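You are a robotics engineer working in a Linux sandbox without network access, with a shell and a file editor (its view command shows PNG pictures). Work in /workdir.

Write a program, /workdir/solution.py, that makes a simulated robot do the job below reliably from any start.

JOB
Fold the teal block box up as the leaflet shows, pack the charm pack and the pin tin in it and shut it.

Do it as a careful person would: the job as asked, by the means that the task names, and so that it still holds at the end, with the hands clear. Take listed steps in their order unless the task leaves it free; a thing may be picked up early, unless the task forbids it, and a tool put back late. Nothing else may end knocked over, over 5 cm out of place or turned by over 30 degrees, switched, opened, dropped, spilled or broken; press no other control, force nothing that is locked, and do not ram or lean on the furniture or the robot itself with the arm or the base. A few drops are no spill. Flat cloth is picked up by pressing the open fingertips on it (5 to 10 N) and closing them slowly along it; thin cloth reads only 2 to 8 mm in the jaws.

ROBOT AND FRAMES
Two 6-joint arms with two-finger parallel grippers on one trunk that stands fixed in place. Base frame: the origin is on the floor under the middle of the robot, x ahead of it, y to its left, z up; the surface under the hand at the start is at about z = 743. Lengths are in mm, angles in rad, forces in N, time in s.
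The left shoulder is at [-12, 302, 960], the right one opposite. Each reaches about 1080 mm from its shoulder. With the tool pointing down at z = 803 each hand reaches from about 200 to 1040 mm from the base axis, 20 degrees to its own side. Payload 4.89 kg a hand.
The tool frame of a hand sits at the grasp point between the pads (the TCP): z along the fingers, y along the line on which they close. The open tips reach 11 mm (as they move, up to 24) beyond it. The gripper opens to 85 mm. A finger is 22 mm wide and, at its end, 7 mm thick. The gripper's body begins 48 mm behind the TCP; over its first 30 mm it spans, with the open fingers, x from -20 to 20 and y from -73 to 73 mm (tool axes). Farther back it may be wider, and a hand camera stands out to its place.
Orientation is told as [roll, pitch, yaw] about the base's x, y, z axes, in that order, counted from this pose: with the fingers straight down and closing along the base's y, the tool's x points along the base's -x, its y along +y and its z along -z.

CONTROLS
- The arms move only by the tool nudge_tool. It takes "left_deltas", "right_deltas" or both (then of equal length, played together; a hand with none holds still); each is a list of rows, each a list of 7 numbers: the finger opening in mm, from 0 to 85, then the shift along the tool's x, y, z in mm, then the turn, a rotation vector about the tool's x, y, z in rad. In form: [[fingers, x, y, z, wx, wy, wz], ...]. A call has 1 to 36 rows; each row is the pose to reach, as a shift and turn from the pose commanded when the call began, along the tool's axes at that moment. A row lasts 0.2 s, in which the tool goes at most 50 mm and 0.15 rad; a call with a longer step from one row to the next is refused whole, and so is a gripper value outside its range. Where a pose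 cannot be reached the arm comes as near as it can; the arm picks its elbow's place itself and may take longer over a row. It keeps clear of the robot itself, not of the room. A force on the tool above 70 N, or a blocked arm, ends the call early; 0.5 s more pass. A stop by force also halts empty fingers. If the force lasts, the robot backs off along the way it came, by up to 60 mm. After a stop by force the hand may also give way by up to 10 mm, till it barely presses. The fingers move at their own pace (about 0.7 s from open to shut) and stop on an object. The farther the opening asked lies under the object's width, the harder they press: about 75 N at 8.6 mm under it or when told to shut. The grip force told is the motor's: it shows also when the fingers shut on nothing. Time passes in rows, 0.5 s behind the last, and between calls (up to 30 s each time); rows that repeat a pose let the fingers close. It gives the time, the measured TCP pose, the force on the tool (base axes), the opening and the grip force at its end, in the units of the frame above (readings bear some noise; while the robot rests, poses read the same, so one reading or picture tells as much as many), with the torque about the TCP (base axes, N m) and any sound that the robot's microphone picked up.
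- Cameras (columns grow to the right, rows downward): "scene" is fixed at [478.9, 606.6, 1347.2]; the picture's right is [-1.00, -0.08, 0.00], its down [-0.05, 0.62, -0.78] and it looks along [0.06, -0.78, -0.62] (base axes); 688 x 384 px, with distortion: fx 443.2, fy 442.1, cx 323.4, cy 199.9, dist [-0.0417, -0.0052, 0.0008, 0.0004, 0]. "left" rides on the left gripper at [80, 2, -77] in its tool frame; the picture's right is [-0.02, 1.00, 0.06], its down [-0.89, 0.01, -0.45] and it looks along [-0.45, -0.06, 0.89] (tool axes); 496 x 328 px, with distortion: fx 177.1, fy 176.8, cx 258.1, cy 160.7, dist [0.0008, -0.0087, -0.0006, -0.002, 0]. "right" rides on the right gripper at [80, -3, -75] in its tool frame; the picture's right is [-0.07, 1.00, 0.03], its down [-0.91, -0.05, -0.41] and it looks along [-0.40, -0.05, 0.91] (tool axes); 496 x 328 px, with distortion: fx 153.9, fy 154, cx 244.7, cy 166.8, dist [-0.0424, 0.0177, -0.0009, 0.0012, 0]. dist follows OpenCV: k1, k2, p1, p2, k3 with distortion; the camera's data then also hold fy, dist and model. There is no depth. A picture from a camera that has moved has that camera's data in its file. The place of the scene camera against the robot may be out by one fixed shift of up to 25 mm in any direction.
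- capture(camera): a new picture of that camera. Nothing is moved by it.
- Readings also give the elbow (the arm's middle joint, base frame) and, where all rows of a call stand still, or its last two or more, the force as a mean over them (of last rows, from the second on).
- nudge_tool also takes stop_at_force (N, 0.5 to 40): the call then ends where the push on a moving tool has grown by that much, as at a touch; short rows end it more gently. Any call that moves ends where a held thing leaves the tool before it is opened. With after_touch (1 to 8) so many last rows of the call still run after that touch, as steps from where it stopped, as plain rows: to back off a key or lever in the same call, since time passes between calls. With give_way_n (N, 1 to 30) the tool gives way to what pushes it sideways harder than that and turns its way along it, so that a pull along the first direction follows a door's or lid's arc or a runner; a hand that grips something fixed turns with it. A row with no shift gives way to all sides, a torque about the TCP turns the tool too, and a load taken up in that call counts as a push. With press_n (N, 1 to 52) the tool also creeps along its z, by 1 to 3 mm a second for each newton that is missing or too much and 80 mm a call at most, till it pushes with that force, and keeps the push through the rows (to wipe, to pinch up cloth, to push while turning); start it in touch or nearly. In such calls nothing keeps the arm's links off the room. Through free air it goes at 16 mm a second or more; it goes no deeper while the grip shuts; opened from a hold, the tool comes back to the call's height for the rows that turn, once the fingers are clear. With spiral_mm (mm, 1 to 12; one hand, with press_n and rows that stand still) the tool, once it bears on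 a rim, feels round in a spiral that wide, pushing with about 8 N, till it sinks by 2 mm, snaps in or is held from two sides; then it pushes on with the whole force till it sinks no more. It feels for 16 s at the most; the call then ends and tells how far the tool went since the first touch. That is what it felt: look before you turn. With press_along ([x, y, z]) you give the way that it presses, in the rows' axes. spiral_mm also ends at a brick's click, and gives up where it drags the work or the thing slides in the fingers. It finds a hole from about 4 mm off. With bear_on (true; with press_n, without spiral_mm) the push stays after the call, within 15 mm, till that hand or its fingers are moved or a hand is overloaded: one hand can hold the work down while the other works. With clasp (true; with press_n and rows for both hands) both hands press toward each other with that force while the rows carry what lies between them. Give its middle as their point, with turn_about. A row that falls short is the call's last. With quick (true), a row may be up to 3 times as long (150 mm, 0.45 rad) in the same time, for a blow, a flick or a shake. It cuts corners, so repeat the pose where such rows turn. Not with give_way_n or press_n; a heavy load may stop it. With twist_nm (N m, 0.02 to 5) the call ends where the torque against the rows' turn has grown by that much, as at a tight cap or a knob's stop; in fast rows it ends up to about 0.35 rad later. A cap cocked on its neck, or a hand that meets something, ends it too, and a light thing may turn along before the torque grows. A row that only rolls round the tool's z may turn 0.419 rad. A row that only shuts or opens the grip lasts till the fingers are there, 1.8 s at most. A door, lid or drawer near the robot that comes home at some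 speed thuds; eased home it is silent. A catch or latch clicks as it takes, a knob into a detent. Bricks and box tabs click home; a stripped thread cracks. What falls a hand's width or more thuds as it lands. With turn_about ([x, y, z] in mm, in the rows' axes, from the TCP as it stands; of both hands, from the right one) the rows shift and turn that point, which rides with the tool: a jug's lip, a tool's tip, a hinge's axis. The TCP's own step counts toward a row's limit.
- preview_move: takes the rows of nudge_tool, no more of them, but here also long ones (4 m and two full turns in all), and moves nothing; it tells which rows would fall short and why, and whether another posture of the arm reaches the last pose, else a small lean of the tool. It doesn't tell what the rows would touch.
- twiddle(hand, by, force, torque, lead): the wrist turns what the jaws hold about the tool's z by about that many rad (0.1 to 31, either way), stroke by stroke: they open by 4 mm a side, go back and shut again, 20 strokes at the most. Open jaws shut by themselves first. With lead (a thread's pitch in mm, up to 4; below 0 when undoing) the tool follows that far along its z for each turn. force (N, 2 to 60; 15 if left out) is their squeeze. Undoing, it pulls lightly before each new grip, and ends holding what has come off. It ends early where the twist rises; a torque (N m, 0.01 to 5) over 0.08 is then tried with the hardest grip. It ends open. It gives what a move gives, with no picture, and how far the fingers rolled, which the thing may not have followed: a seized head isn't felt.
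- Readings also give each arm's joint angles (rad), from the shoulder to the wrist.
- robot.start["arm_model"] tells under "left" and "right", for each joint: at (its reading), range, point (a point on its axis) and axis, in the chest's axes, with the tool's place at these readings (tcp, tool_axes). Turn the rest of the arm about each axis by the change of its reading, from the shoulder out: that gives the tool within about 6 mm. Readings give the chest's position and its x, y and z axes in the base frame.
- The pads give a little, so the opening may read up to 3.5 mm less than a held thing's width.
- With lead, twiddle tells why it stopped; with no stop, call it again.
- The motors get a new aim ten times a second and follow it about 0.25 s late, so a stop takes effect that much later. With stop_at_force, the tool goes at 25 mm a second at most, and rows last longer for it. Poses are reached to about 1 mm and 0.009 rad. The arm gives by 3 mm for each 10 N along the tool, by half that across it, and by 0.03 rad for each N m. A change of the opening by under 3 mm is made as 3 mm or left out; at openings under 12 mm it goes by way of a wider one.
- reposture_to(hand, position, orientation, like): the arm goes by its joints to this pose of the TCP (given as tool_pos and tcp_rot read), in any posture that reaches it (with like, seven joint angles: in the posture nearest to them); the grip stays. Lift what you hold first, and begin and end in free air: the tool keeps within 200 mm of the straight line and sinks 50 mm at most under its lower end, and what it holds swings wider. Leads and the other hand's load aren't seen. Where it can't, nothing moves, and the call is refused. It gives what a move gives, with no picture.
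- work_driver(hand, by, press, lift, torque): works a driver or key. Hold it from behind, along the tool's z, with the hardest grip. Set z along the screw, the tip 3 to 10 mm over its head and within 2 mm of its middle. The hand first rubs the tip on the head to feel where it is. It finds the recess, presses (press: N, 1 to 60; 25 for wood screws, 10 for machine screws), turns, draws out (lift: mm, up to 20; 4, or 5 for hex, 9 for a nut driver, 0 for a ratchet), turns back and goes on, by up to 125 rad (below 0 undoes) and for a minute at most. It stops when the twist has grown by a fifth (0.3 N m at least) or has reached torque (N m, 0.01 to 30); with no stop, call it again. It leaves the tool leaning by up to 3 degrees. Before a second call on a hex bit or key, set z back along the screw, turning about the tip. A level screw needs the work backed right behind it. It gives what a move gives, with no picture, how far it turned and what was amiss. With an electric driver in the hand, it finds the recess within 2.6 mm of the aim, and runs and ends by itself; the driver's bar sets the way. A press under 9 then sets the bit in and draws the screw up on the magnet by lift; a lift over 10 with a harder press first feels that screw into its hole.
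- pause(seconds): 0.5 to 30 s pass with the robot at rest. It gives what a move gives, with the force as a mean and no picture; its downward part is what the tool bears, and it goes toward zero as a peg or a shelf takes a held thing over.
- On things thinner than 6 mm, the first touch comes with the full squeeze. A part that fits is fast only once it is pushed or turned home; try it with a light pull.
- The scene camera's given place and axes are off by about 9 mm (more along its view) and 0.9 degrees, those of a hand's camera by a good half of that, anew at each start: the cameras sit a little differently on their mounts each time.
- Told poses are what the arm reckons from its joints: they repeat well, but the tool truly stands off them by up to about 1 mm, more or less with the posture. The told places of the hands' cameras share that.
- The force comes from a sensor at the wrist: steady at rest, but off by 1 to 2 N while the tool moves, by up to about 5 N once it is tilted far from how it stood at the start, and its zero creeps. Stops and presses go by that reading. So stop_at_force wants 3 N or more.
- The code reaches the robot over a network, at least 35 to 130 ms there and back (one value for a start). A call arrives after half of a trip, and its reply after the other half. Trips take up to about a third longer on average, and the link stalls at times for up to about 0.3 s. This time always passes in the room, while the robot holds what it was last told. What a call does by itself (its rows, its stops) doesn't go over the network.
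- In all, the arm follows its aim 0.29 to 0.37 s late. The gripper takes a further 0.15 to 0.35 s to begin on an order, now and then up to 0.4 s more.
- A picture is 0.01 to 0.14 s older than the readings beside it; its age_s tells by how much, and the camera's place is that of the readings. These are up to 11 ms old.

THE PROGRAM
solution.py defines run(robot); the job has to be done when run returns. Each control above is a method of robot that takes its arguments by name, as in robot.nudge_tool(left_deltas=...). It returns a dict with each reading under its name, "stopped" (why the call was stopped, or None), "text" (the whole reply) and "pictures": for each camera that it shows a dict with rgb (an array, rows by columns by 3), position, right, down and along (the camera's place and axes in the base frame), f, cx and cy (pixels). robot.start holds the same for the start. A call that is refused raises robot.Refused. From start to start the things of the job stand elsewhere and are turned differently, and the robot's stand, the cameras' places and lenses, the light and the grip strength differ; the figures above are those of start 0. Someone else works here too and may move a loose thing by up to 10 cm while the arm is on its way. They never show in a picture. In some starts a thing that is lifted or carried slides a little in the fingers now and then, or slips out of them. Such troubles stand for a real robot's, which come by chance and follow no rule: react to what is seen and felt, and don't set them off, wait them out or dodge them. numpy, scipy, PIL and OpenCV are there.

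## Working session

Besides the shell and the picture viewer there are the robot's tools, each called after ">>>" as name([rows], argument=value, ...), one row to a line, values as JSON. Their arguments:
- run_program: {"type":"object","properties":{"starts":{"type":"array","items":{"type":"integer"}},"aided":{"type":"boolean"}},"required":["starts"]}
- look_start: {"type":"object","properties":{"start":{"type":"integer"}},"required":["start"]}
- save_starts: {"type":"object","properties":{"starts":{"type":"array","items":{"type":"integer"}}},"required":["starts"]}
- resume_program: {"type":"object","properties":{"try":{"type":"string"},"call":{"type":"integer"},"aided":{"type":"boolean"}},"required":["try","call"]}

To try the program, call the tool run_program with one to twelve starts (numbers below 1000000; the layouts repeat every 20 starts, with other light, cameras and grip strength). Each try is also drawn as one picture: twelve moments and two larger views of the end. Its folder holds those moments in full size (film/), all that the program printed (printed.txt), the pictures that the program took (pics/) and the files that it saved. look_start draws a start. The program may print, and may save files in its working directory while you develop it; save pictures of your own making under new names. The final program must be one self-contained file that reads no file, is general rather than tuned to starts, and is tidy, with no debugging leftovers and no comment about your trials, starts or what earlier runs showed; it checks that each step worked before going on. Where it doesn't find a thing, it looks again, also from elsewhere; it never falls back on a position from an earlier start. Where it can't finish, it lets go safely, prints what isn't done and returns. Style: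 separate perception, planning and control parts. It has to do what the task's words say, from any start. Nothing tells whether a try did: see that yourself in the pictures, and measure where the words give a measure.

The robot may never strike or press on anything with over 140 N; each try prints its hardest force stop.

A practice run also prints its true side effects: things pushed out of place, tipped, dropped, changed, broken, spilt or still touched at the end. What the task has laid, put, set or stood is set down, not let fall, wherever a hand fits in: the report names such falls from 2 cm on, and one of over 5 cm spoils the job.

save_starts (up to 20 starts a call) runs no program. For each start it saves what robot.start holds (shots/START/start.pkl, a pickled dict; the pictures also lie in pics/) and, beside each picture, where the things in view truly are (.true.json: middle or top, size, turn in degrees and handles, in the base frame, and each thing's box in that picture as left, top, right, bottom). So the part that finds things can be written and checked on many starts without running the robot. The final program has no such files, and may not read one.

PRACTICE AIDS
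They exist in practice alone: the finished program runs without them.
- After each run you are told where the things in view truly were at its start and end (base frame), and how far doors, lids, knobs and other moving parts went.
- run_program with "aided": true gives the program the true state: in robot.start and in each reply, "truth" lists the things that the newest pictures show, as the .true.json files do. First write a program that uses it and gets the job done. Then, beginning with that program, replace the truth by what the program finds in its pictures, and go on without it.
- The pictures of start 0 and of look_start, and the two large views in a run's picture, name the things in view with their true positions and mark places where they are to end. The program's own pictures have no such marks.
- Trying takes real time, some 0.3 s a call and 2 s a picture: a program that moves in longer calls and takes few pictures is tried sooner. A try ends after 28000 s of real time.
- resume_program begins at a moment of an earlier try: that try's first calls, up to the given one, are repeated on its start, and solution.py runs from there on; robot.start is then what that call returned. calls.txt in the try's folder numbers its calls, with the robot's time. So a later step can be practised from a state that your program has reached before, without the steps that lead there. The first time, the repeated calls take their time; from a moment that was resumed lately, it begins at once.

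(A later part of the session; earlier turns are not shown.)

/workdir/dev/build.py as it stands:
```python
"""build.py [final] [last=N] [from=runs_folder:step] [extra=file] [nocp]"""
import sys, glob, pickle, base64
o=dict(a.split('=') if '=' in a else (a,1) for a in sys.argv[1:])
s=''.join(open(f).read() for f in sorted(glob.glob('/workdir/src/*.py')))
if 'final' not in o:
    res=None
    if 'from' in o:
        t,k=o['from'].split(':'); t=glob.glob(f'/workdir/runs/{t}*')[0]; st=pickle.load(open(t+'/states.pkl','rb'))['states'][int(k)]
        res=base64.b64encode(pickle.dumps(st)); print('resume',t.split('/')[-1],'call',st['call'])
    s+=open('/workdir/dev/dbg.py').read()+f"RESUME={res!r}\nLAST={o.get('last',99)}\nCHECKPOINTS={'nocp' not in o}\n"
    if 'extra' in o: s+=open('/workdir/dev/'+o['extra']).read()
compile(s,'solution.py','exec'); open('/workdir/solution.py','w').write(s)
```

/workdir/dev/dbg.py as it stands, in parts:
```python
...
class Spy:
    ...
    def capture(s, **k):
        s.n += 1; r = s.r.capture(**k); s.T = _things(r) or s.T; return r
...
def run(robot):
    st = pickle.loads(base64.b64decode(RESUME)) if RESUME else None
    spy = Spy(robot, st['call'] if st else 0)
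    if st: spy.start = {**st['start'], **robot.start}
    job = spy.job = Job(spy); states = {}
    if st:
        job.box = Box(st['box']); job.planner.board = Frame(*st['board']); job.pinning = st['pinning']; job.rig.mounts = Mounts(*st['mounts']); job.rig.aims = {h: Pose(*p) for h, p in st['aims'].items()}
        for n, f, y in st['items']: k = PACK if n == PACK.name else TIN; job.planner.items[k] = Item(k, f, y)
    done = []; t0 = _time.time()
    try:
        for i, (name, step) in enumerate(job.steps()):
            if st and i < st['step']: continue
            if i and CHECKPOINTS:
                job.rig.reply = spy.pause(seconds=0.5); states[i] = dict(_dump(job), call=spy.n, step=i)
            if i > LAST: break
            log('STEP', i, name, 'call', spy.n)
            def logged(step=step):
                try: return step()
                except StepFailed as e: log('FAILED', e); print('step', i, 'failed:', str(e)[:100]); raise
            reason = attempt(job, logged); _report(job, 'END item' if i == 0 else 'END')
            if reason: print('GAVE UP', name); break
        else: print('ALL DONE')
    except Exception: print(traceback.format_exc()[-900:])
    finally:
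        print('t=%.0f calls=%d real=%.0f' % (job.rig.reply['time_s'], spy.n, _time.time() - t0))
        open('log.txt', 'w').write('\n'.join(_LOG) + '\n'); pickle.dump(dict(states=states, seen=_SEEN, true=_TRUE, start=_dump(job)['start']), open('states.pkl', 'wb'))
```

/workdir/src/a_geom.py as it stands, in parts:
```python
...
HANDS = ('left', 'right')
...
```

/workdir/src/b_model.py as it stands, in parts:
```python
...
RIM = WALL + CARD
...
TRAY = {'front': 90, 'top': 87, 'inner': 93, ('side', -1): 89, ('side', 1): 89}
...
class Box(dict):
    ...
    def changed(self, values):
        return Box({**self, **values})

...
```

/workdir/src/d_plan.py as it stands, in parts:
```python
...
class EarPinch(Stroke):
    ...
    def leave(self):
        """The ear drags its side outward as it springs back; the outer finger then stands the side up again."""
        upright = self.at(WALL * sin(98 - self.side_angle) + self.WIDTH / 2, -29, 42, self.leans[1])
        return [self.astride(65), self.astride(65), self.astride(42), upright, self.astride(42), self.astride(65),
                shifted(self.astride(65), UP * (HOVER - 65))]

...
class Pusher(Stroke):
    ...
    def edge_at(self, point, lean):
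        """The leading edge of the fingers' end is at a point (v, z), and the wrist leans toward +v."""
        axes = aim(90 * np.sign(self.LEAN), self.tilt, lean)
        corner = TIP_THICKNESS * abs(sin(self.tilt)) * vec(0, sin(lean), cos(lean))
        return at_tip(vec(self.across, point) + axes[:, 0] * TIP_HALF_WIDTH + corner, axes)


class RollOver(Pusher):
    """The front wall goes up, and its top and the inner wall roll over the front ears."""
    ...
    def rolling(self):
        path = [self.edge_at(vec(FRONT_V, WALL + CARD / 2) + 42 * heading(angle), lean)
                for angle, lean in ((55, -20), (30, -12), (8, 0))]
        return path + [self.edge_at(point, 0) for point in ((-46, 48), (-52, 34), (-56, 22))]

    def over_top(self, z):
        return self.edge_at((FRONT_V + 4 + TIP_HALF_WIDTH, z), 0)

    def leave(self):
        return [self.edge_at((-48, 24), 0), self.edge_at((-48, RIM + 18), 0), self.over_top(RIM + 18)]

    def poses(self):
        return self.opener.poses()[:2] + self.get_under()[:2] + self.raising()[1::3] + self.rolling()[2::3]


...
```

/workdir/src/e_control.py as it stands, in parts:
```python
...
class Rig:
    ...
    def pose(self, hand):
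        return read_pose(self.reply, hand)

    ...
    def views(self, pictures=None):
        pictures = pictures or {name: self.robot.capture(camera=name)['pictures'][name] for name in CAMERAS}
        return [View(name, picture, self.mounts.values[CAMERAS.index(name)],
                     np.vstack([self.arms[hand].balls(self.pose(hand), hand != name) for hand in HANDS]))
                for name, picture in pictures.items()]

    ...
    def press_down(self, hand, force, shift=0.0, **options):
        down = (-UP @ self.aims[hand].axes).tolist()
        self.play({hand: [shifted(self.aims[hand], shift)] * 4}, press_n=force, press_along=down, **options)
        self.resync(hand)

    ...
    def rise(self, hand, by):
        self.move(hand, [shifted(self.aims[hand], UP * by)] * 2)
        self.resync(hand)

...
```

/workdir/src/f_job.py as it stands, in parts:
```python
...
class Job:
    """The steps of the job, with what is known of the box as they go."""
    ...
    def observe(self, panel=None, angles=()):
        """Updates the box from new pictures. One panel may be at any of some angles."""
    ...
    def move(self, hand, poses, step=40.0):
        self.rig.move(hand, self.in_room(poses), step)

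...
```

```bash
cd /workdir && L=$(ls -d runs/* | tail -1)/log.txt; sed -n '/STEP 7/q;p' $L | grep -E '=|STEP' | cut -c1-130; sed -n '/STEP 7/,$p' $L | cut -c1-150
```

```text
STEP 1 fold up the left side call 17
   29 t41 r2 [-125.7  -65.8   34.4] lag5.1 F [-13.4  -1.8   5. ] ls=41   
   30 t43 r1 [-151.4  -65.    34.4] lag0.6 F [0.1 0.2 0. ] ls=15   
   32 t48 r17 [-47.6 -64.6  21.8] lag10.1 F [-17.4  -2.3  22.2] ls=152 lbe=-42 lfe=-42   
   33 t50 r4 [-44.7 -64.4  14.5] lag2.4 F [-14.9  -2.4  39.2] ls=162 lbe=-79 lfe=-79   
   34 t53 r13 [-145.8  -65.4   83.1] lag16.9 F [-0.4  0.4 -1. ] ls=89 lbe=-40 lfe=-40   
STEP 2 fold up the right side call 38
   44 t65 r2 [123.7 -66.2  35.9] lag4.2 F [ 9.3 -0.2  2.4] rs=43   
   45 t66 r1 [150.3 -65.4  34.5] lag1.1 F [-0.9  0.3 -0.5] rs=16   
   47 t72 r17 [ 47.9 -65.6  24.2] lag12.4 F [ 5.4 -0.6 21. ] rs=148 rbe=-28 rfe=-28   
   48 t73 r4 [ 43.7 -65.6  14.9] lag2.7 F [-11.   -3.7  34.8] rs=162 rbe=-79 rfe=-79   
   49 t77 r13 [146.4 -64.8  83.9] lag16.1 F [ 0.1  0.3 -1.1] rs=88 rbe=-39 rfe=-40   
STEP 3 fold in the left back ear call 53
   62 t93 l13 [-77.9  54.6  32.8] lag1.4 F [ 0.3  1.1 -0.3] w49.9/50 g0 lbe=145   
   63 t95 l1 [-77.9  54.1  29.1] lag1.0 F [ 0.2 -0.3  0.9] w12.4/12 g1 lbe=167   
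   64 t96 l1 [-77.5  54.5  31.5] lag0.4 F [ 0.5  1.  -0.2] w49.9/50 g0 ls=86 lbe=144   
   65 t100 l14 [-78.1  55.2 102. ] lag1.2 F [ 0.6  0.  -1. ] w49.9/50 g0 ls=90 lbe=89   
STEP 4 fold in the right back ear call 69
   79 t118 l13 [77.2 53.9 31.6] lag0.3 F [-0.3  0.6  0. ] w49.9/50 g0 rbe=144   
   80 t124 l1 [76.9 54.  28.4] lag0.3 F [ 2.5 -0.3  1.3] w12.4/12 g1 rs=92 rbe=168   
   81 t125 l1 [77.3 54.3 31.4] lag0.3 F [ 0.7  0.5 -0.2] w50.5/50 g0 rs=86 rbe=143   
   82 t129 l14 [ 77.4  54.1 101.7] lag0.3 F [ 0.9  0.5 -1.4] w50.5/50 g0 rs=88 rbe=98   
STEP 5 fold in the left front ear call 86
   95 t143 r13 [-78.2 -54.1  31.9] lag1.0 F [-0.  -1.1 -0.5] w49.9/50 g0 lfe=146   
   96 t145 r1 [-78.  -53.4  29.4] lag1.6 F [-1.1  0.9  0.3] w12.4/12 g0 lfe=167   
   97 t147 r1 [-77.2 -54.4  31.5] lag0.4 F [ 0.2  0.5 -0.3] w49.9/50 g0 ls=86 lfe=143   
   98 t151 r14 [-77.7 -53.8 101.2] lag0.4 F [-0.   0.6 -1.5] w49.9/50 g0 ls=90 lfe=89   
STEP 6 fold in the right front ear call 102
   112 t169 r13 [ 77.1 -54.   31.6] lag0.2 F [-0.5  0.7  0.3] w50.5/50 g0 rfe=144   
   113 t171 r1 [ 77.7 -53.9  28.2] lag0.5 F [1.1 1.2 0.9] w12.4/12 g1 rs=91 rfe=167   
   114 t172 r1 [ 77.2 -53.8  31.3] lag0.4 F [-0.2  0.1 -0.5] w50.5/50 g0 rs=86 rfe=142   
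   115 t176 r14 [ 77.7 -54.1 101.3] lag0.4 F [ 0.2  0.8 -1. ] w50.5/50 g0 rs=89 rfe=88   
STEP 7 roll the front wall over and lock it call 119
   120 t179 l4 [ 0.6 26.9 95.1] lag17.0 F [ 1.3  0.2 -0.6]   
   121 t183 l14 [ -0.2  24.6 107.8] lag0.6 F [ 1.6  0.  -0.3] r14 [   0.6 -208.7   99.4] lag0.9 F [-0.4  0.9 -0.6]   
   match 0.94 cpu 0.2
   OBS 124 err [-0.1 -0.7 -1.1] -0.1 lbe 92/89 rbe 92/98 rfe 91/88
   125 t185 l5 [-0.3 24.8 10.7] lag0.6 F [1.6 0.7 0.8]   
   126 t186 l4 [-0.5 24.9  7.3] lag4.0 F [-6.8  2.1 35.7]   
   127 t188 l4 [-0.5 24.9  7.4] lag2.4 F [ 0.2  0.1 34.9]   
   128 t189 r5 [  -0.2 -209.7    4.5] lag0.6 F [-0.8  0.3 -0.2]   
   129 t192 r8 [   0.4 -209.8    0.3] lag3.3 F [-0.3  0.6 -0.2]   row 8 (right hand): FELT
   130 t193 r3 [  -0.2 -203.     0. ] lag2.1 F [-1.3 -3.4  2.2]   
   131 t194 r1 [  -0.4 -202.     0.1] lag4.4 F [ -1.4 -11.2   2.2]   
   132 t195 r2 [  -0.3 -189.2   34.3] lag5.7 F [ -1.2 -12.2   5.9] wt=15 iw=25   
   133 t196 r1 [  -0.6 -213.8   34.1] lag1.1 F [ 0.1  0.5 -0.2] wt=1 iw=7   
   134 t200 r15 [  -0.9 -221.1    3.6] lag1.0 F [ 0.1  0.6 -0.4]   
   138 t201 r2 [  -0.7 -206.9    4. ] lag1.4 F [-0.6 -3.7 -0.7]   
   139 t202 r2 [  -0.5 -203.9   11.4] lag7.1 F [ -4.6 -19.    3.2] iw=14   
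   140 t203 r2 [   0.5 -192.5   23. ] lag3.5 F [-0.1 -8.9  1.9] iw=25   
   141 t204 r2 [  -0.1 -181.7   39.5] lag2.4 F [ 0.9 -5.4  0.4] fw=8 iw=28   
   142 t205 r2 [  -0.1 -166.1   57.7] lag2.0 F [-0.4 -4.1  0. ] fw=21 iw=30   
   143 t206 r3 [  -0.2 -143.2   76.1] lag1.3 F [ 0.9 -3.   0.2] fw=40   
   144 t208 r3 [  -0.9 -112.8   87.2] lag1.2 F [ 0.8 -1.8  1.6] fw=61 iw=28   
   145 t209 r3 [ -0.8 -81.2  87.3] lag1.2 F [ 0.9 -1.   1. ] fw=84 iw=25 rfe=89   
   149 t210 r2 [ -1.  -73.9  85.9] lag1.6 F [ 0.1 -2.2  0.2] fw=90 wt=15 iw=22   
   150 t212 r4 [ -1.  -61.6  73.8] lag1.4 F [-0.3 -2.1  2.6] wt=33 iw=31   
   151 t214 r4 [ -0.7 -56.6  61.5] lag1.5 F [-0.3 -0.8  3. ] wt=55   
   152 t215 r3 [ -0.8 -56.4  50.4] lag2.6 F [-0.3  1.6  5.4] wt=89 iw=27   
   153 t216 r4 [ -0.8 -60.9  37.2] lag3.9 F [-0.9  5.2  7.4] wt=98 iw=61   
   154 t218 r3 [  0.1 -60.6  34.1] lag13.6 F [-3.3 13.8 25.3]   
   158 t220 r7 [ -0.8 -82.9  61.7] lag1.2 F [0.8 1.3 1.2] fw=35 wt=76 iw=43   
   159 t221 r4 [ -0.8 -82.5  55.9] lag5.3 F [-5.6 -1.8 26.7] fw=33 wt=80 iw=46   
   160 t223 r3 [ -0.7 -83.3 104.1] lag11.8 F [-0.2  0.5 -1.1] fw=42 wt=53 iw=32   
END err [-0.3 -1.3 -1.1] -0.1 fw 0/42 wt 0/53 iw 0/32 lbe 92/89 rbe 92/98
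```

```bash
cd /workdir && ls runs/037_start2/pics | grep png | tail -6; cat > dev/zoom.py <<'E'
import sys, cv2, numpy as np
# zoom.py out cols scale files...  (gamma-lifted)
out,cols,k=sys.argv[1],int(sys.argv[2]),float(sys.argv[3]); ims=[]
for f in sys.argv[4:]:
    f,*c=f.split(':'); im=cv2.imread(f)
    if c: x0,y0,x1,y1=map(int,c[0].split(',')); im=im[y0:y1,x0:x1]
    ims.append(cv2.resize((255*(im/255)**.65).astype(np.uint8),None,fx=k,fy=k,interpolation=cv2.INTER_CUBIC))
h=max(i.shape[0] for i in ims); w=max(i.shape[1] for i in ims); M=np.zeros((-(-len(ims)//cols)*h,cols*w,3),np.uint8)
for n,i in enumerate(ims): r,c=divmod(n,cols); M[r*h:r*h+i.shape[0],c*w:c*w+i.shape[1]]=i
cv2.imwrite(out,M)
E
python3 dev/zoom.py dev/m1.png 2 1.5 runs/037_start2/pics/155_left.png runs/037_start2/pics/156_right.png
```

```text
170_left.png
171_right.png
172_scene.png
179_left.png
180_right.png
181_scene.png[ WARN:0@0.008] global loadsave.cpp:275 findDecoder imread_('runs/037_start2/pics/155_left.png'): can't open/read file: check file path/integrity
Traceback (most recent call last):
  File "/workdir/dev/zoom.py", line 7, in <module>
    ims.append(cv2.resize((255*(im/255)**.65).astype(np.uint8),None,fx=k,fy=k,interpolation=cv2.INTER_CUBIC))
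                                ~~^~~~
TypeError: unsupported operand type(s) for /: 'NoneType' and 'int'
```

View /workdir/dev/m1.png

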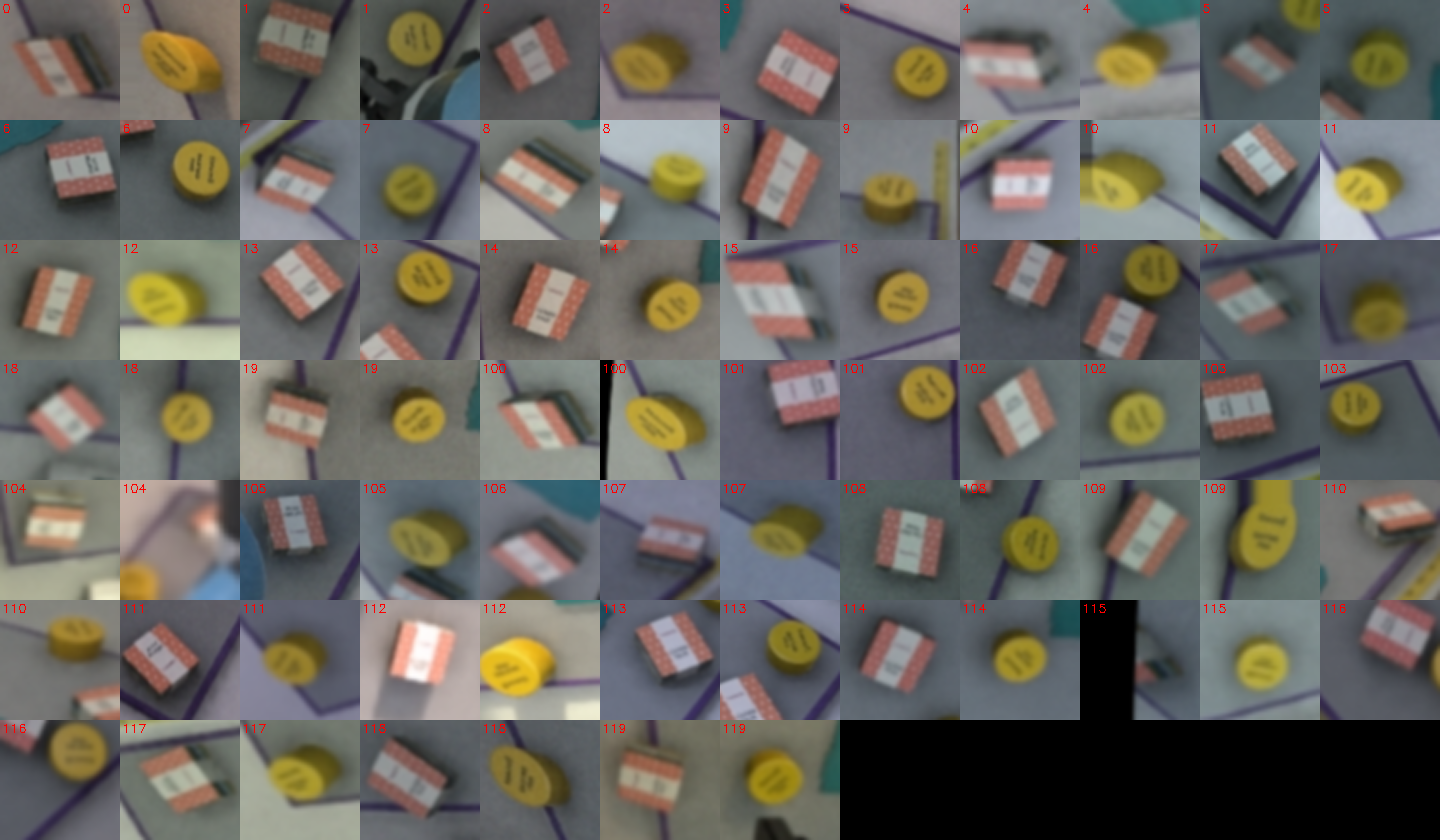

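```bash
cd /workdir && tail -8 runs/037_start2/calls.txt | cut -c1-120; python3 dev/zoom.py dev/m1.png 2 1.5 runs/037_start2/pics/179_left.png runs/037_start2/pics/180_right.png
```

```text
154 217.6 s nudge_tool
155 217.7 s capture
156 217.7 s capture
157 217.8 s capture
158 219.9 s nudge_tool
159 221.4 s nudge_tool
160 222.7 s nudge_tool
161 223.8 s pause
```

View /workdir/dev/m1.png

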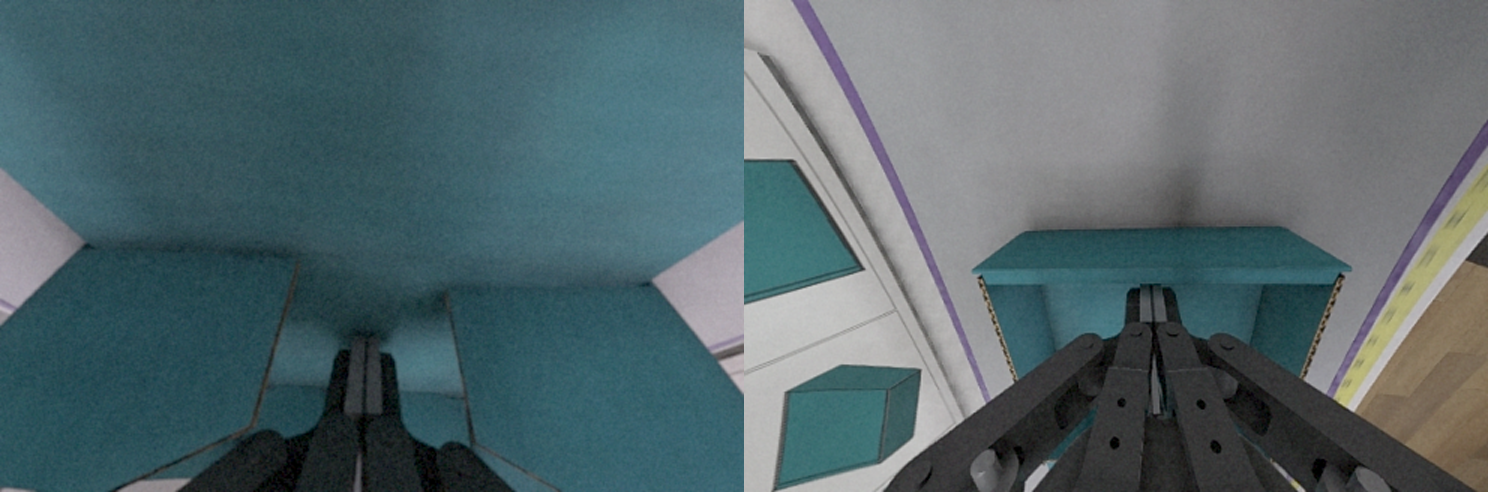

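```bash
cd /workdir && python3 - <<'E'
p='dev/build.py'; s=open(p).read()
s=s.replace("        res=base64","        if 'call' in o: st['call']=int(o['call']); st['sync']=1\n        res=base64")
open(p,'w').write(s)
p='dev/dbg.py'; s=open(p).read()
s=s.replace("    done = []; t0","        if st.get('sync'): job.rig.aims = {h: job.rig.pose(h)._replace(width=job.rig.pose(h).width * (job.rig.pose(h).width > 4)) for h in HANDS}\n    done = []; t0")
open(p,'w').write(s)
p='/workdir/src/d_plan.py'; s=open(p).read()
s=s.replace("((-46, 48), (-52, 34), (-56, 22))]","((-46, 48), (-44, 37), (-38, 25), (-40, 16), (-48, 15), (-60, 16))]").replace("self.rolling()[2::3]","self.rolling()[2::3]").replace("[self.edge_at((-48, 24), 0), self.edge_at((-48, RIM + 18), 0)","[self.edge_at((-50, 17), 0), self.edge_at((-50, RIM + 18), 0)")
open(p,'w').write(s)
E
cat > dev/x1.py <<'E'
def _roll(self):
    hand, stroke = 'right', RollOver(0, 0, 0); self.pinning = 'left'
    self.rig.robot.capture(camera='right')
    self.move(hand, stroke.rolling()[1:4], step=8)
    for p in stroke.rolling()[4:]:
        self.move(hand, [p], step=5)
    self.rig.views(); self.rig.robot.capture(camera='right')
    for p in stroke.leave() + [stroke.over_top(RIM + 7)]: self.move(hand, [p], step=20)
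    self.rig.press_down(hand, 28); self.rig.rise(hand, 60)
    self.box = self.box.changed(TRAY); self.observe()
Job.roll_front_wall = _roll
E
python3 dev/build.py last=7 from=037:7 call=149 extra=x1.py
```

```text
resume 037_start2 call 149
```

>>> resume_program(try="037_start2", call=149, aided=true)

```text
start 2: the program ran to its end; ended at 229 s after 22 calls; force stops 0; side effects: kit is still touched; picture: runs/038_start2/film.png
truly, at the start (base frame, mm): teal block box middle [627.0, 39.0, 746.0], turned 6.0 degrees; charm pack middle [602.0, -243.0, 754.0], turned -57.0 degrees; teal block box inside top [627.0, 41.0, 748.0], turned 6.0 degrees; pin tin middle [761.0, -264.0, 756.0], turned 27.0 degrees; teal block box left back ear middle [507.0, 139.0, 746.0], turned to 0.0 degrees (shut 90.0, open 0.0); teal block box back wall middle [614.0, 152.0, 746.0], turned to -0.0 degrees (shut 90.0, open 0.0); teal block box left side middle [520.0, 27.0, 746.0], turned to -0.0 degrees (shut 90.0, open 0.0); teal block box left lid wing middle [505.0, 252.0, 746.0], turned to 0.0 degrees (shut 90.0, open 0.0); teal block box lid middle [602.0, 259.0, 746.0], turned to 0.0 degrees (shut 90.0, open 0.0); purple-edged project board middle [629.0, 41.0, 740.0], turned -85.0 degrees; teal block box right back ear middle [722.0, 163.0, 746.0], turned to 0.0 degrees (shut 90.0, open 0.0); teal block box right lid wing middle [699.0, 274.0, 746.0], turned to 0.0 degrees (shut 90.0, open 0.0); teal block box right side middle [735.0, 52.0, 746.0], turned to -0.0 degrees (shut 90.0, open 0.0); teal block box left front ear middle [532.0, -84.0, 746.0], turned to -0.0 degrees (shut 90.0, open 0.0); teal block box lid flap middle [591.0, 362.0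, 746.0], turned to 0.0 degrees (shut 90.0, open 0.0); teal block box front wall middle [640.0, -73.0, 746.0], turned to -0.0 degrees (shut 90.0, open 0.0)
truly, at the end (base frame, mm): teal block box middle [629.0, 40.0, 746.0], turned 6.0 degrees; teal block box inside top [629.0, 41.0, 748.0], turned 6.0 degrees; pin tin middle [761.0, -264.0, 756.0], turned 27.0 degrees; purple-edged project board middle [630.0, 41.0, 740.0], turned -85.0 degrees; teal block box right back ear middle [673.0, 124.0, 773.0], turned to 97.7 degrees (shut 90.0, open 0.0); teal block box inner wall middle [639.0, -54.0, 804.0], turned to 53.5 degrees (shut 90.0, open 0.0); teal block box left back ear middle [568.0, 117.0, 773.0], turned to 88.6 degrees (shut 90.0, open 0.0); teal block box back wall middle [617.0, 152.0, 746.0], turned to 0.2 degrees (shut 90.0, open 0.0); teal block box left side middle [548.0, 31.0, 773.0], turned to 90.0 degrees (shut 90.0, open 0.0); teal block box wall top middle [642.0, -78.0, 791.0], turned to 52.5 degrees (shut 90.0, open 0.0); teal block box right side middle [710.0, 48.0, 773.0], turned to 89.0 degrees (shut 90.0, open 0.0); teal block box front wall middle [640.0, -63.0, 767.0], turned to 51.4 degrees (shut 90.0, open 0.0); teal block box left front ear middle [586.0, -49.0, 773.0], turned to 88.8 degrees (shut 90.0, open 0.0); teal block box right front ear middle [690.0, -39.0, 773.0], turned to 87.5 degrees (shut 90.0, open 0.0); teal block box lid middle [605.0, 260.0, 746.0], turned to -0.2 degrees (shut 90.0, open 0.0); teal block box left lid wing middle [508.0, 252.0, 746.0], turned to 0.0 degrees (shut 90.0, open 0.0)
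truly, parts that move: teal block box left back ear turns from 90 (shut) to 0 (open) degrees: 0 at the start, -78.8 to 167.3 on the way, 88.6 at the end; teal block box back wall turns from 90 (shut) to 0 (open) degrees: -0 at the start, -0 to 0.2 on the way, 0.2 at the end; teal block box left side turns from 90 (shut) to 0 (open) degrees: -0 at the start, -0 to 162.2 on the way, 90 at the end; teal block box left lid wing turns from 90 (shut) to 0 (open) degrees: 0 at the start, 0 to 0 on the way, 0 at the end; teal block box lid turns from 90 (shut) to 0 (open) degrees: 0 at the start, -0.2 to 0 on the way, -0.2 at the end; teal block box right back ear turns from 90 (shut) to 0 (open) degrees: 0 at the start, -78.9 to 168 on the way, 97.7 at the end; teal block box right lid wing turns from 90 (shut) to 0 (open) degrees: 0 at the start, 0 to 0 on the way, -0 at the end; teal block box right side turns from 90 (shut) to 0 (open) degrees: -0 at the start, -0 to 161.7 on the way, 89 at the end
t=229 calls=171 real=41
```

```bash
cd /workdir && L=$(ls -d runs/* | tail -1)/log.txt; cut -c1-150 $L
```

```text
STEP 7 roll the front wall over and lock it call 150
   152 t214 r7 [  0.9 -55.2  49.9] lag2.7 F [-0.6  1.   5.9] fw=90 wt=90 iw=26 ls=90 lbe=89 lfe=90 rs=89 rbe=98 rfe=90   
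   153 t215 r3 [  1.5 -53.   40.4] lag4.1 F [-1.   0.9  7.7] wt=98 iw=37   
   154 t216 r3 [  0.7 -47.1  26.5] lag2.4 F [0.  2.1 3.6] iw=47   
   155 t218 r2 [  1.3 -48.6  16.6] lag2.7 F [-0.4  2.   3.8] iw=56   
   156 t219 r2 [  1.1 -53.3  15.9] lag5.5 F [ 1.4 12.5  2. ] wt=96 iw=63   
   157 t220 r3 [  1.2 -62.2  17. ] lag8.4 F [ 1.5 19.9  2.4] wt=73 iw=99   
   162 t221 r1 [  0.7 -60.1  16. ] lag1.5 F [ 0.1  0.9 -0.7]   
   163 t222 r3 [ -0.  -59.6  72.8] lag1.9 F [-0.2  0.9 -0.5] fw=52 wt=55 iw=54   
   164 t224 r2 [  0.2 -81.4  72.7] lag1.8 F [-0.3  1.  -0.2]   
   165 t224 r1 [  0.2 -81.4  63. ] lag1.1 F [-0.1  1.1  0.3] wt=58 iw=56   
   166 t226 r4 [  0.9 -80.8  56.2] lag7.1 F [-5.6 -1.1 24.2] wt=51 iw=70   
   167 t227 r3 [  0.5 -81.  104.3] lag11.9 F [-0.2  0.6 -1.1] wt=52 iw=54   
   match 0.83 cpu 0.4
   OBS 170 err [ -0.9 -20.6  -1.1] -0.0 fw 79/51 wt 87/52 iw 93/54 rbe 92/98
END err [ -0.9 -20.6  -1.1] -0.0 fw 79/51 wt 87/52 iw 93/54 rbe 92/98
```

```bash
cd /workdir && cat > dev/x1.py <<'E'
def _roll(self):
    hand, stroke = 'right', RollOver(0, 0, 0); self.pinning = 'left'
    self.rig.robot.capture(camera='right')
    self.move(hand, stroke.rolling()[1:7], step=8)
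    for p in ((-46, 16), (-52, 18), (-57, 21), (-61, 21), (-65, 20), (-65, 14)):
        self.move(hand, [stroke.edge_at(p, 0)], step=5)
    self.rig.robot.capture(camera='right')
    for p in stroke.leave() + [stroke.over_top(RIM + 7)]: self.move(hand, [p], step=20)
    self.rig.press_down(hand, 28); self.rig.rise(hand, 60)
    self.box = self.box.changed(TRAY); self.observe()
Job.roll_front_wall = _roll
E
python3 dev/build.py last=7 from=037:7 call=149 extra=x1.py
```

```text
resume 037_start2 call 149
```

>>> resume_program(try="037_start2", call=149, aided=true)

```text
start 2: the program ran to its end; ended at 230 s after 20 calls; force stops 0; side effects: kit is still touched; picture: runs/039_start2/film.png
truly, at the start (base frame, mm): teal block box middle [627.0, 39.0, 746.0], turned 6.0 degrees; charm pack middle [602.0, -243.0, 754.0], turned -57.0 degrees; teal block box inside top [627.0, 41.0, 748.0], turned 6.0 degrees; pin tin middle [761.0, -264.0, 756.0], turned 27.0 degrees; teal block box left back ear middle [507.0, 139.0, 746.0], turned to 0.0 degrees (shut 90.0, open 0.0); teal block box back wall middle [614.0, 152.0, 746.0], turned to -0.0 degrees (shut 90.0, open 0.0); teal block box left side middle [520.0, 27.0, 746.0], turned to -0.0 degrees (shut 90.0, open 0.0); teal block box left lid wing middle [505.0, 252.0, 746.0], turned to 0.0 degrees (shut 90.0, open 0.0); teal block box lid middle [602.0, 259.0, 746.0], turned to 0.0 degrees (shut 90.0, open 0.0); purple-edged project board middle [629.0, 41.0, 740.0], turned -85.0 degrees; teal block box right back ear middle [722.0, 163.0, 746.0], turned to 0.0 degrees (shut 90.0, open 0.0); teal block box right lid wing middle [699.0, 274.0, 746.0], turned to 0.0 degrees (shut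 90.0, open 0.0); teal block box right side middle [735.0, 52.0, 746.0], turned to -0.0 degrees (shut 90.0, open 0.0); teal block box left front ear middle [532.0, -84.0, 746.0], turned to -0.0 degrees (shut 90.0, open 0.0); teal block box lid flap middle [591.0, 362.0, 746.0], turned to 0.0 degrees (shut 90.0, open 0.0); teal block box front wall middle [640.0, -73.0, 746.0], turned to -0.0 degrees (shut 90.0, open 0.0)
truly, at the end (base frame, mm): teal block box middle [629.0, 39.0, 746.0], turned 6.0 degrees; teal block box inside top [629.0, 41.0, 748.0], turned 6.0 degrees; pin tin middle [761.0, -264.0, 756.0], turned 27.0 degrees; purple-edged project board middle [630.0, 41.0, 740.0], turned -85.0 degrees; teal block box right back ear middle [673.0, 124.0, 773.0], turned to 97.7 degrees (shut 90.0, open 0.0); teal block box left back ear middle [568.0, 117.0, 773.0], turned to 88.6 degrees (shut 90.0, open 0.0); teal block box wall top middle [638.0, -44.0, 800.0], turned to 69.5 degrees (shut 90.0, open 0.0); teal block box back wall middle [617.0, 152.0, 746.0], turned to 0.3 degrees (shut 90.0, open 0.0); teal block box left side middle [548.0, 30.0, 773.0], turned to 90.0 degrees (shut 90.0, open 0.0); teal block box right side middle [710.0, 48.0, 773.0], turned to 89.9 degrees (shut 90.0, open 0.0); teal block box inner wall middle [637.0, -40.0, 775.0], turned to 109.0 degrees (shut 90.0, open 0.0); teal block box front wall middle [638.0, -47.0, 773.0], turned to 89.8 degrees (shut 90.0, open 0.0); teal block box right front ear middle [690.0, -38.0, 773.0], turned to 89.6 degrees (shut 90.0, open 0.0); teal block box lid middle [605.0, 259.0, 746.0], turned to -0.3 degrees (shut 90.0, open 0.0); teal block box left lid wing middle [508.0, 252.0,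 746.0], turned to 0.0 degrees (shut 90.0, open 0.0); teal block box right lid wing middle [702.0, 273.0, 746.0], turned to -0.0 degrees (shut 90.0, open 0.0)
truly, parts that move: teal block box left back ear turns from 90 (shut) to 0 (open) degrees: 0 at the start, 0 to 88.6 on the way, 88.6 at the end; teal block box back wall turns from 90 (shut) to 0 (open) degrees: -0 at the start, -0 to 0.3 on the way, 0.3 at the end; teal block box left side turns from 90 (shut) to 0 (open) degrees: -0 at the start, -0 to 90 on the way, 90 at the end; teal block box left lid wing turns from 90 (shut) to 0 (open) degrees: 0 at the start, 0 to 0 on the way, 0 at the end; teal block box lid turns from 90 (shut) to 0 (open) degrees: 0 at the start, -0.3 to 0 on the way, -0.3 at the end; teal block box right back ear turns from 90 (shut) to 0 (open) degrees: 0 at the start, 0 to 97.7 on the way, 97.7 at the end; teal block box right lid wing turns from 90 (shut) to 0 (open) degrees: 0 at the start, 0 to 0 on the way, -0 at the end; teal block box right side turns from 90 (shut) to 0 (open) degrees: -0 at the start, -0 to 90 on the way, 89.9 at the end
t=230 calls=169 real=44
```

```bash
cd /workdir && L=$(ls -d runs/* | tail -1)/log.txt; cut -c1-150 $L
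```

```text
STEP 7 roll the front wall over and lock it call 150
   152 t215 r13 [  1.5 -48.9  16.8] lag2.6 F [-0.7  2.4  2.6] fw=90 wt=98 iw=57 ls=90 lbe=89 lfe=90 rs=90 rbe=98 rfe=90   
   153 t216 r2 [  1.3 -53.   16.1] lag4.0 F [2.5 7.6 1.4] iw=63   
   154 t217 r2 [  1.2 -54.1  16.5] lag8.5 F [ 3.  18.8 -3.5] wt=93 iw=68   
   155 t219 r2 [  0.9 -62.2  17.6] lag6.4 F [ 2.5 12.9 -6.6] wt=73 iw=99   
   156 t220 r1 [  1.1 -66.5  18.1] lag6.0 F [ 1.9 12.7 -5.3] wt=70 iw=109   
   157 t220 r1 [  1.1 -66.7  18.1] lag9.2 F [ 3.5 23.7 -4.2]   
   158 t222 r2 [  1.  -67.   18.1] lag9.7 F [ 1.4 22.7  6.7]   
   160 t222 r1 [  0.5 -59.8  16. ] lag1.6 F [-0.1  0.4 -0.6]   
   161 t224 r3 [  0.3 -60.2  72.8] lag1.5 F [-0.3  0.6 -0.8]   
   162 t225 r2 [  0.6 -81.7  72.7] lag1.7 F [-0.5  0.9 -0.8]   
   163 t226 r1 [  0.8 -81.5  61.8] lag1.7 F [-0.3  0.8 -0.6]   
   164 t228 r4 [  0.7 -81.   57.7] lag5.6 F [-6.6  0.1 26.5]   
   165 t229 r3 [  0.4 -81.1 104.6] lag13.1 F [-0.1  0.4 -1.1]   
   match 0.99 cpu 0.2
   OBS 168 err [-0.2 -0.1 -1.1] -0.2 wt 87/70 iw 93/109 lbe 92/89 rbe 92/98
END err [-0.2 -0.1 -1.1] -0.2 wt 87/70 iw 93/109 lbe 92/89 rbe 92/98
```

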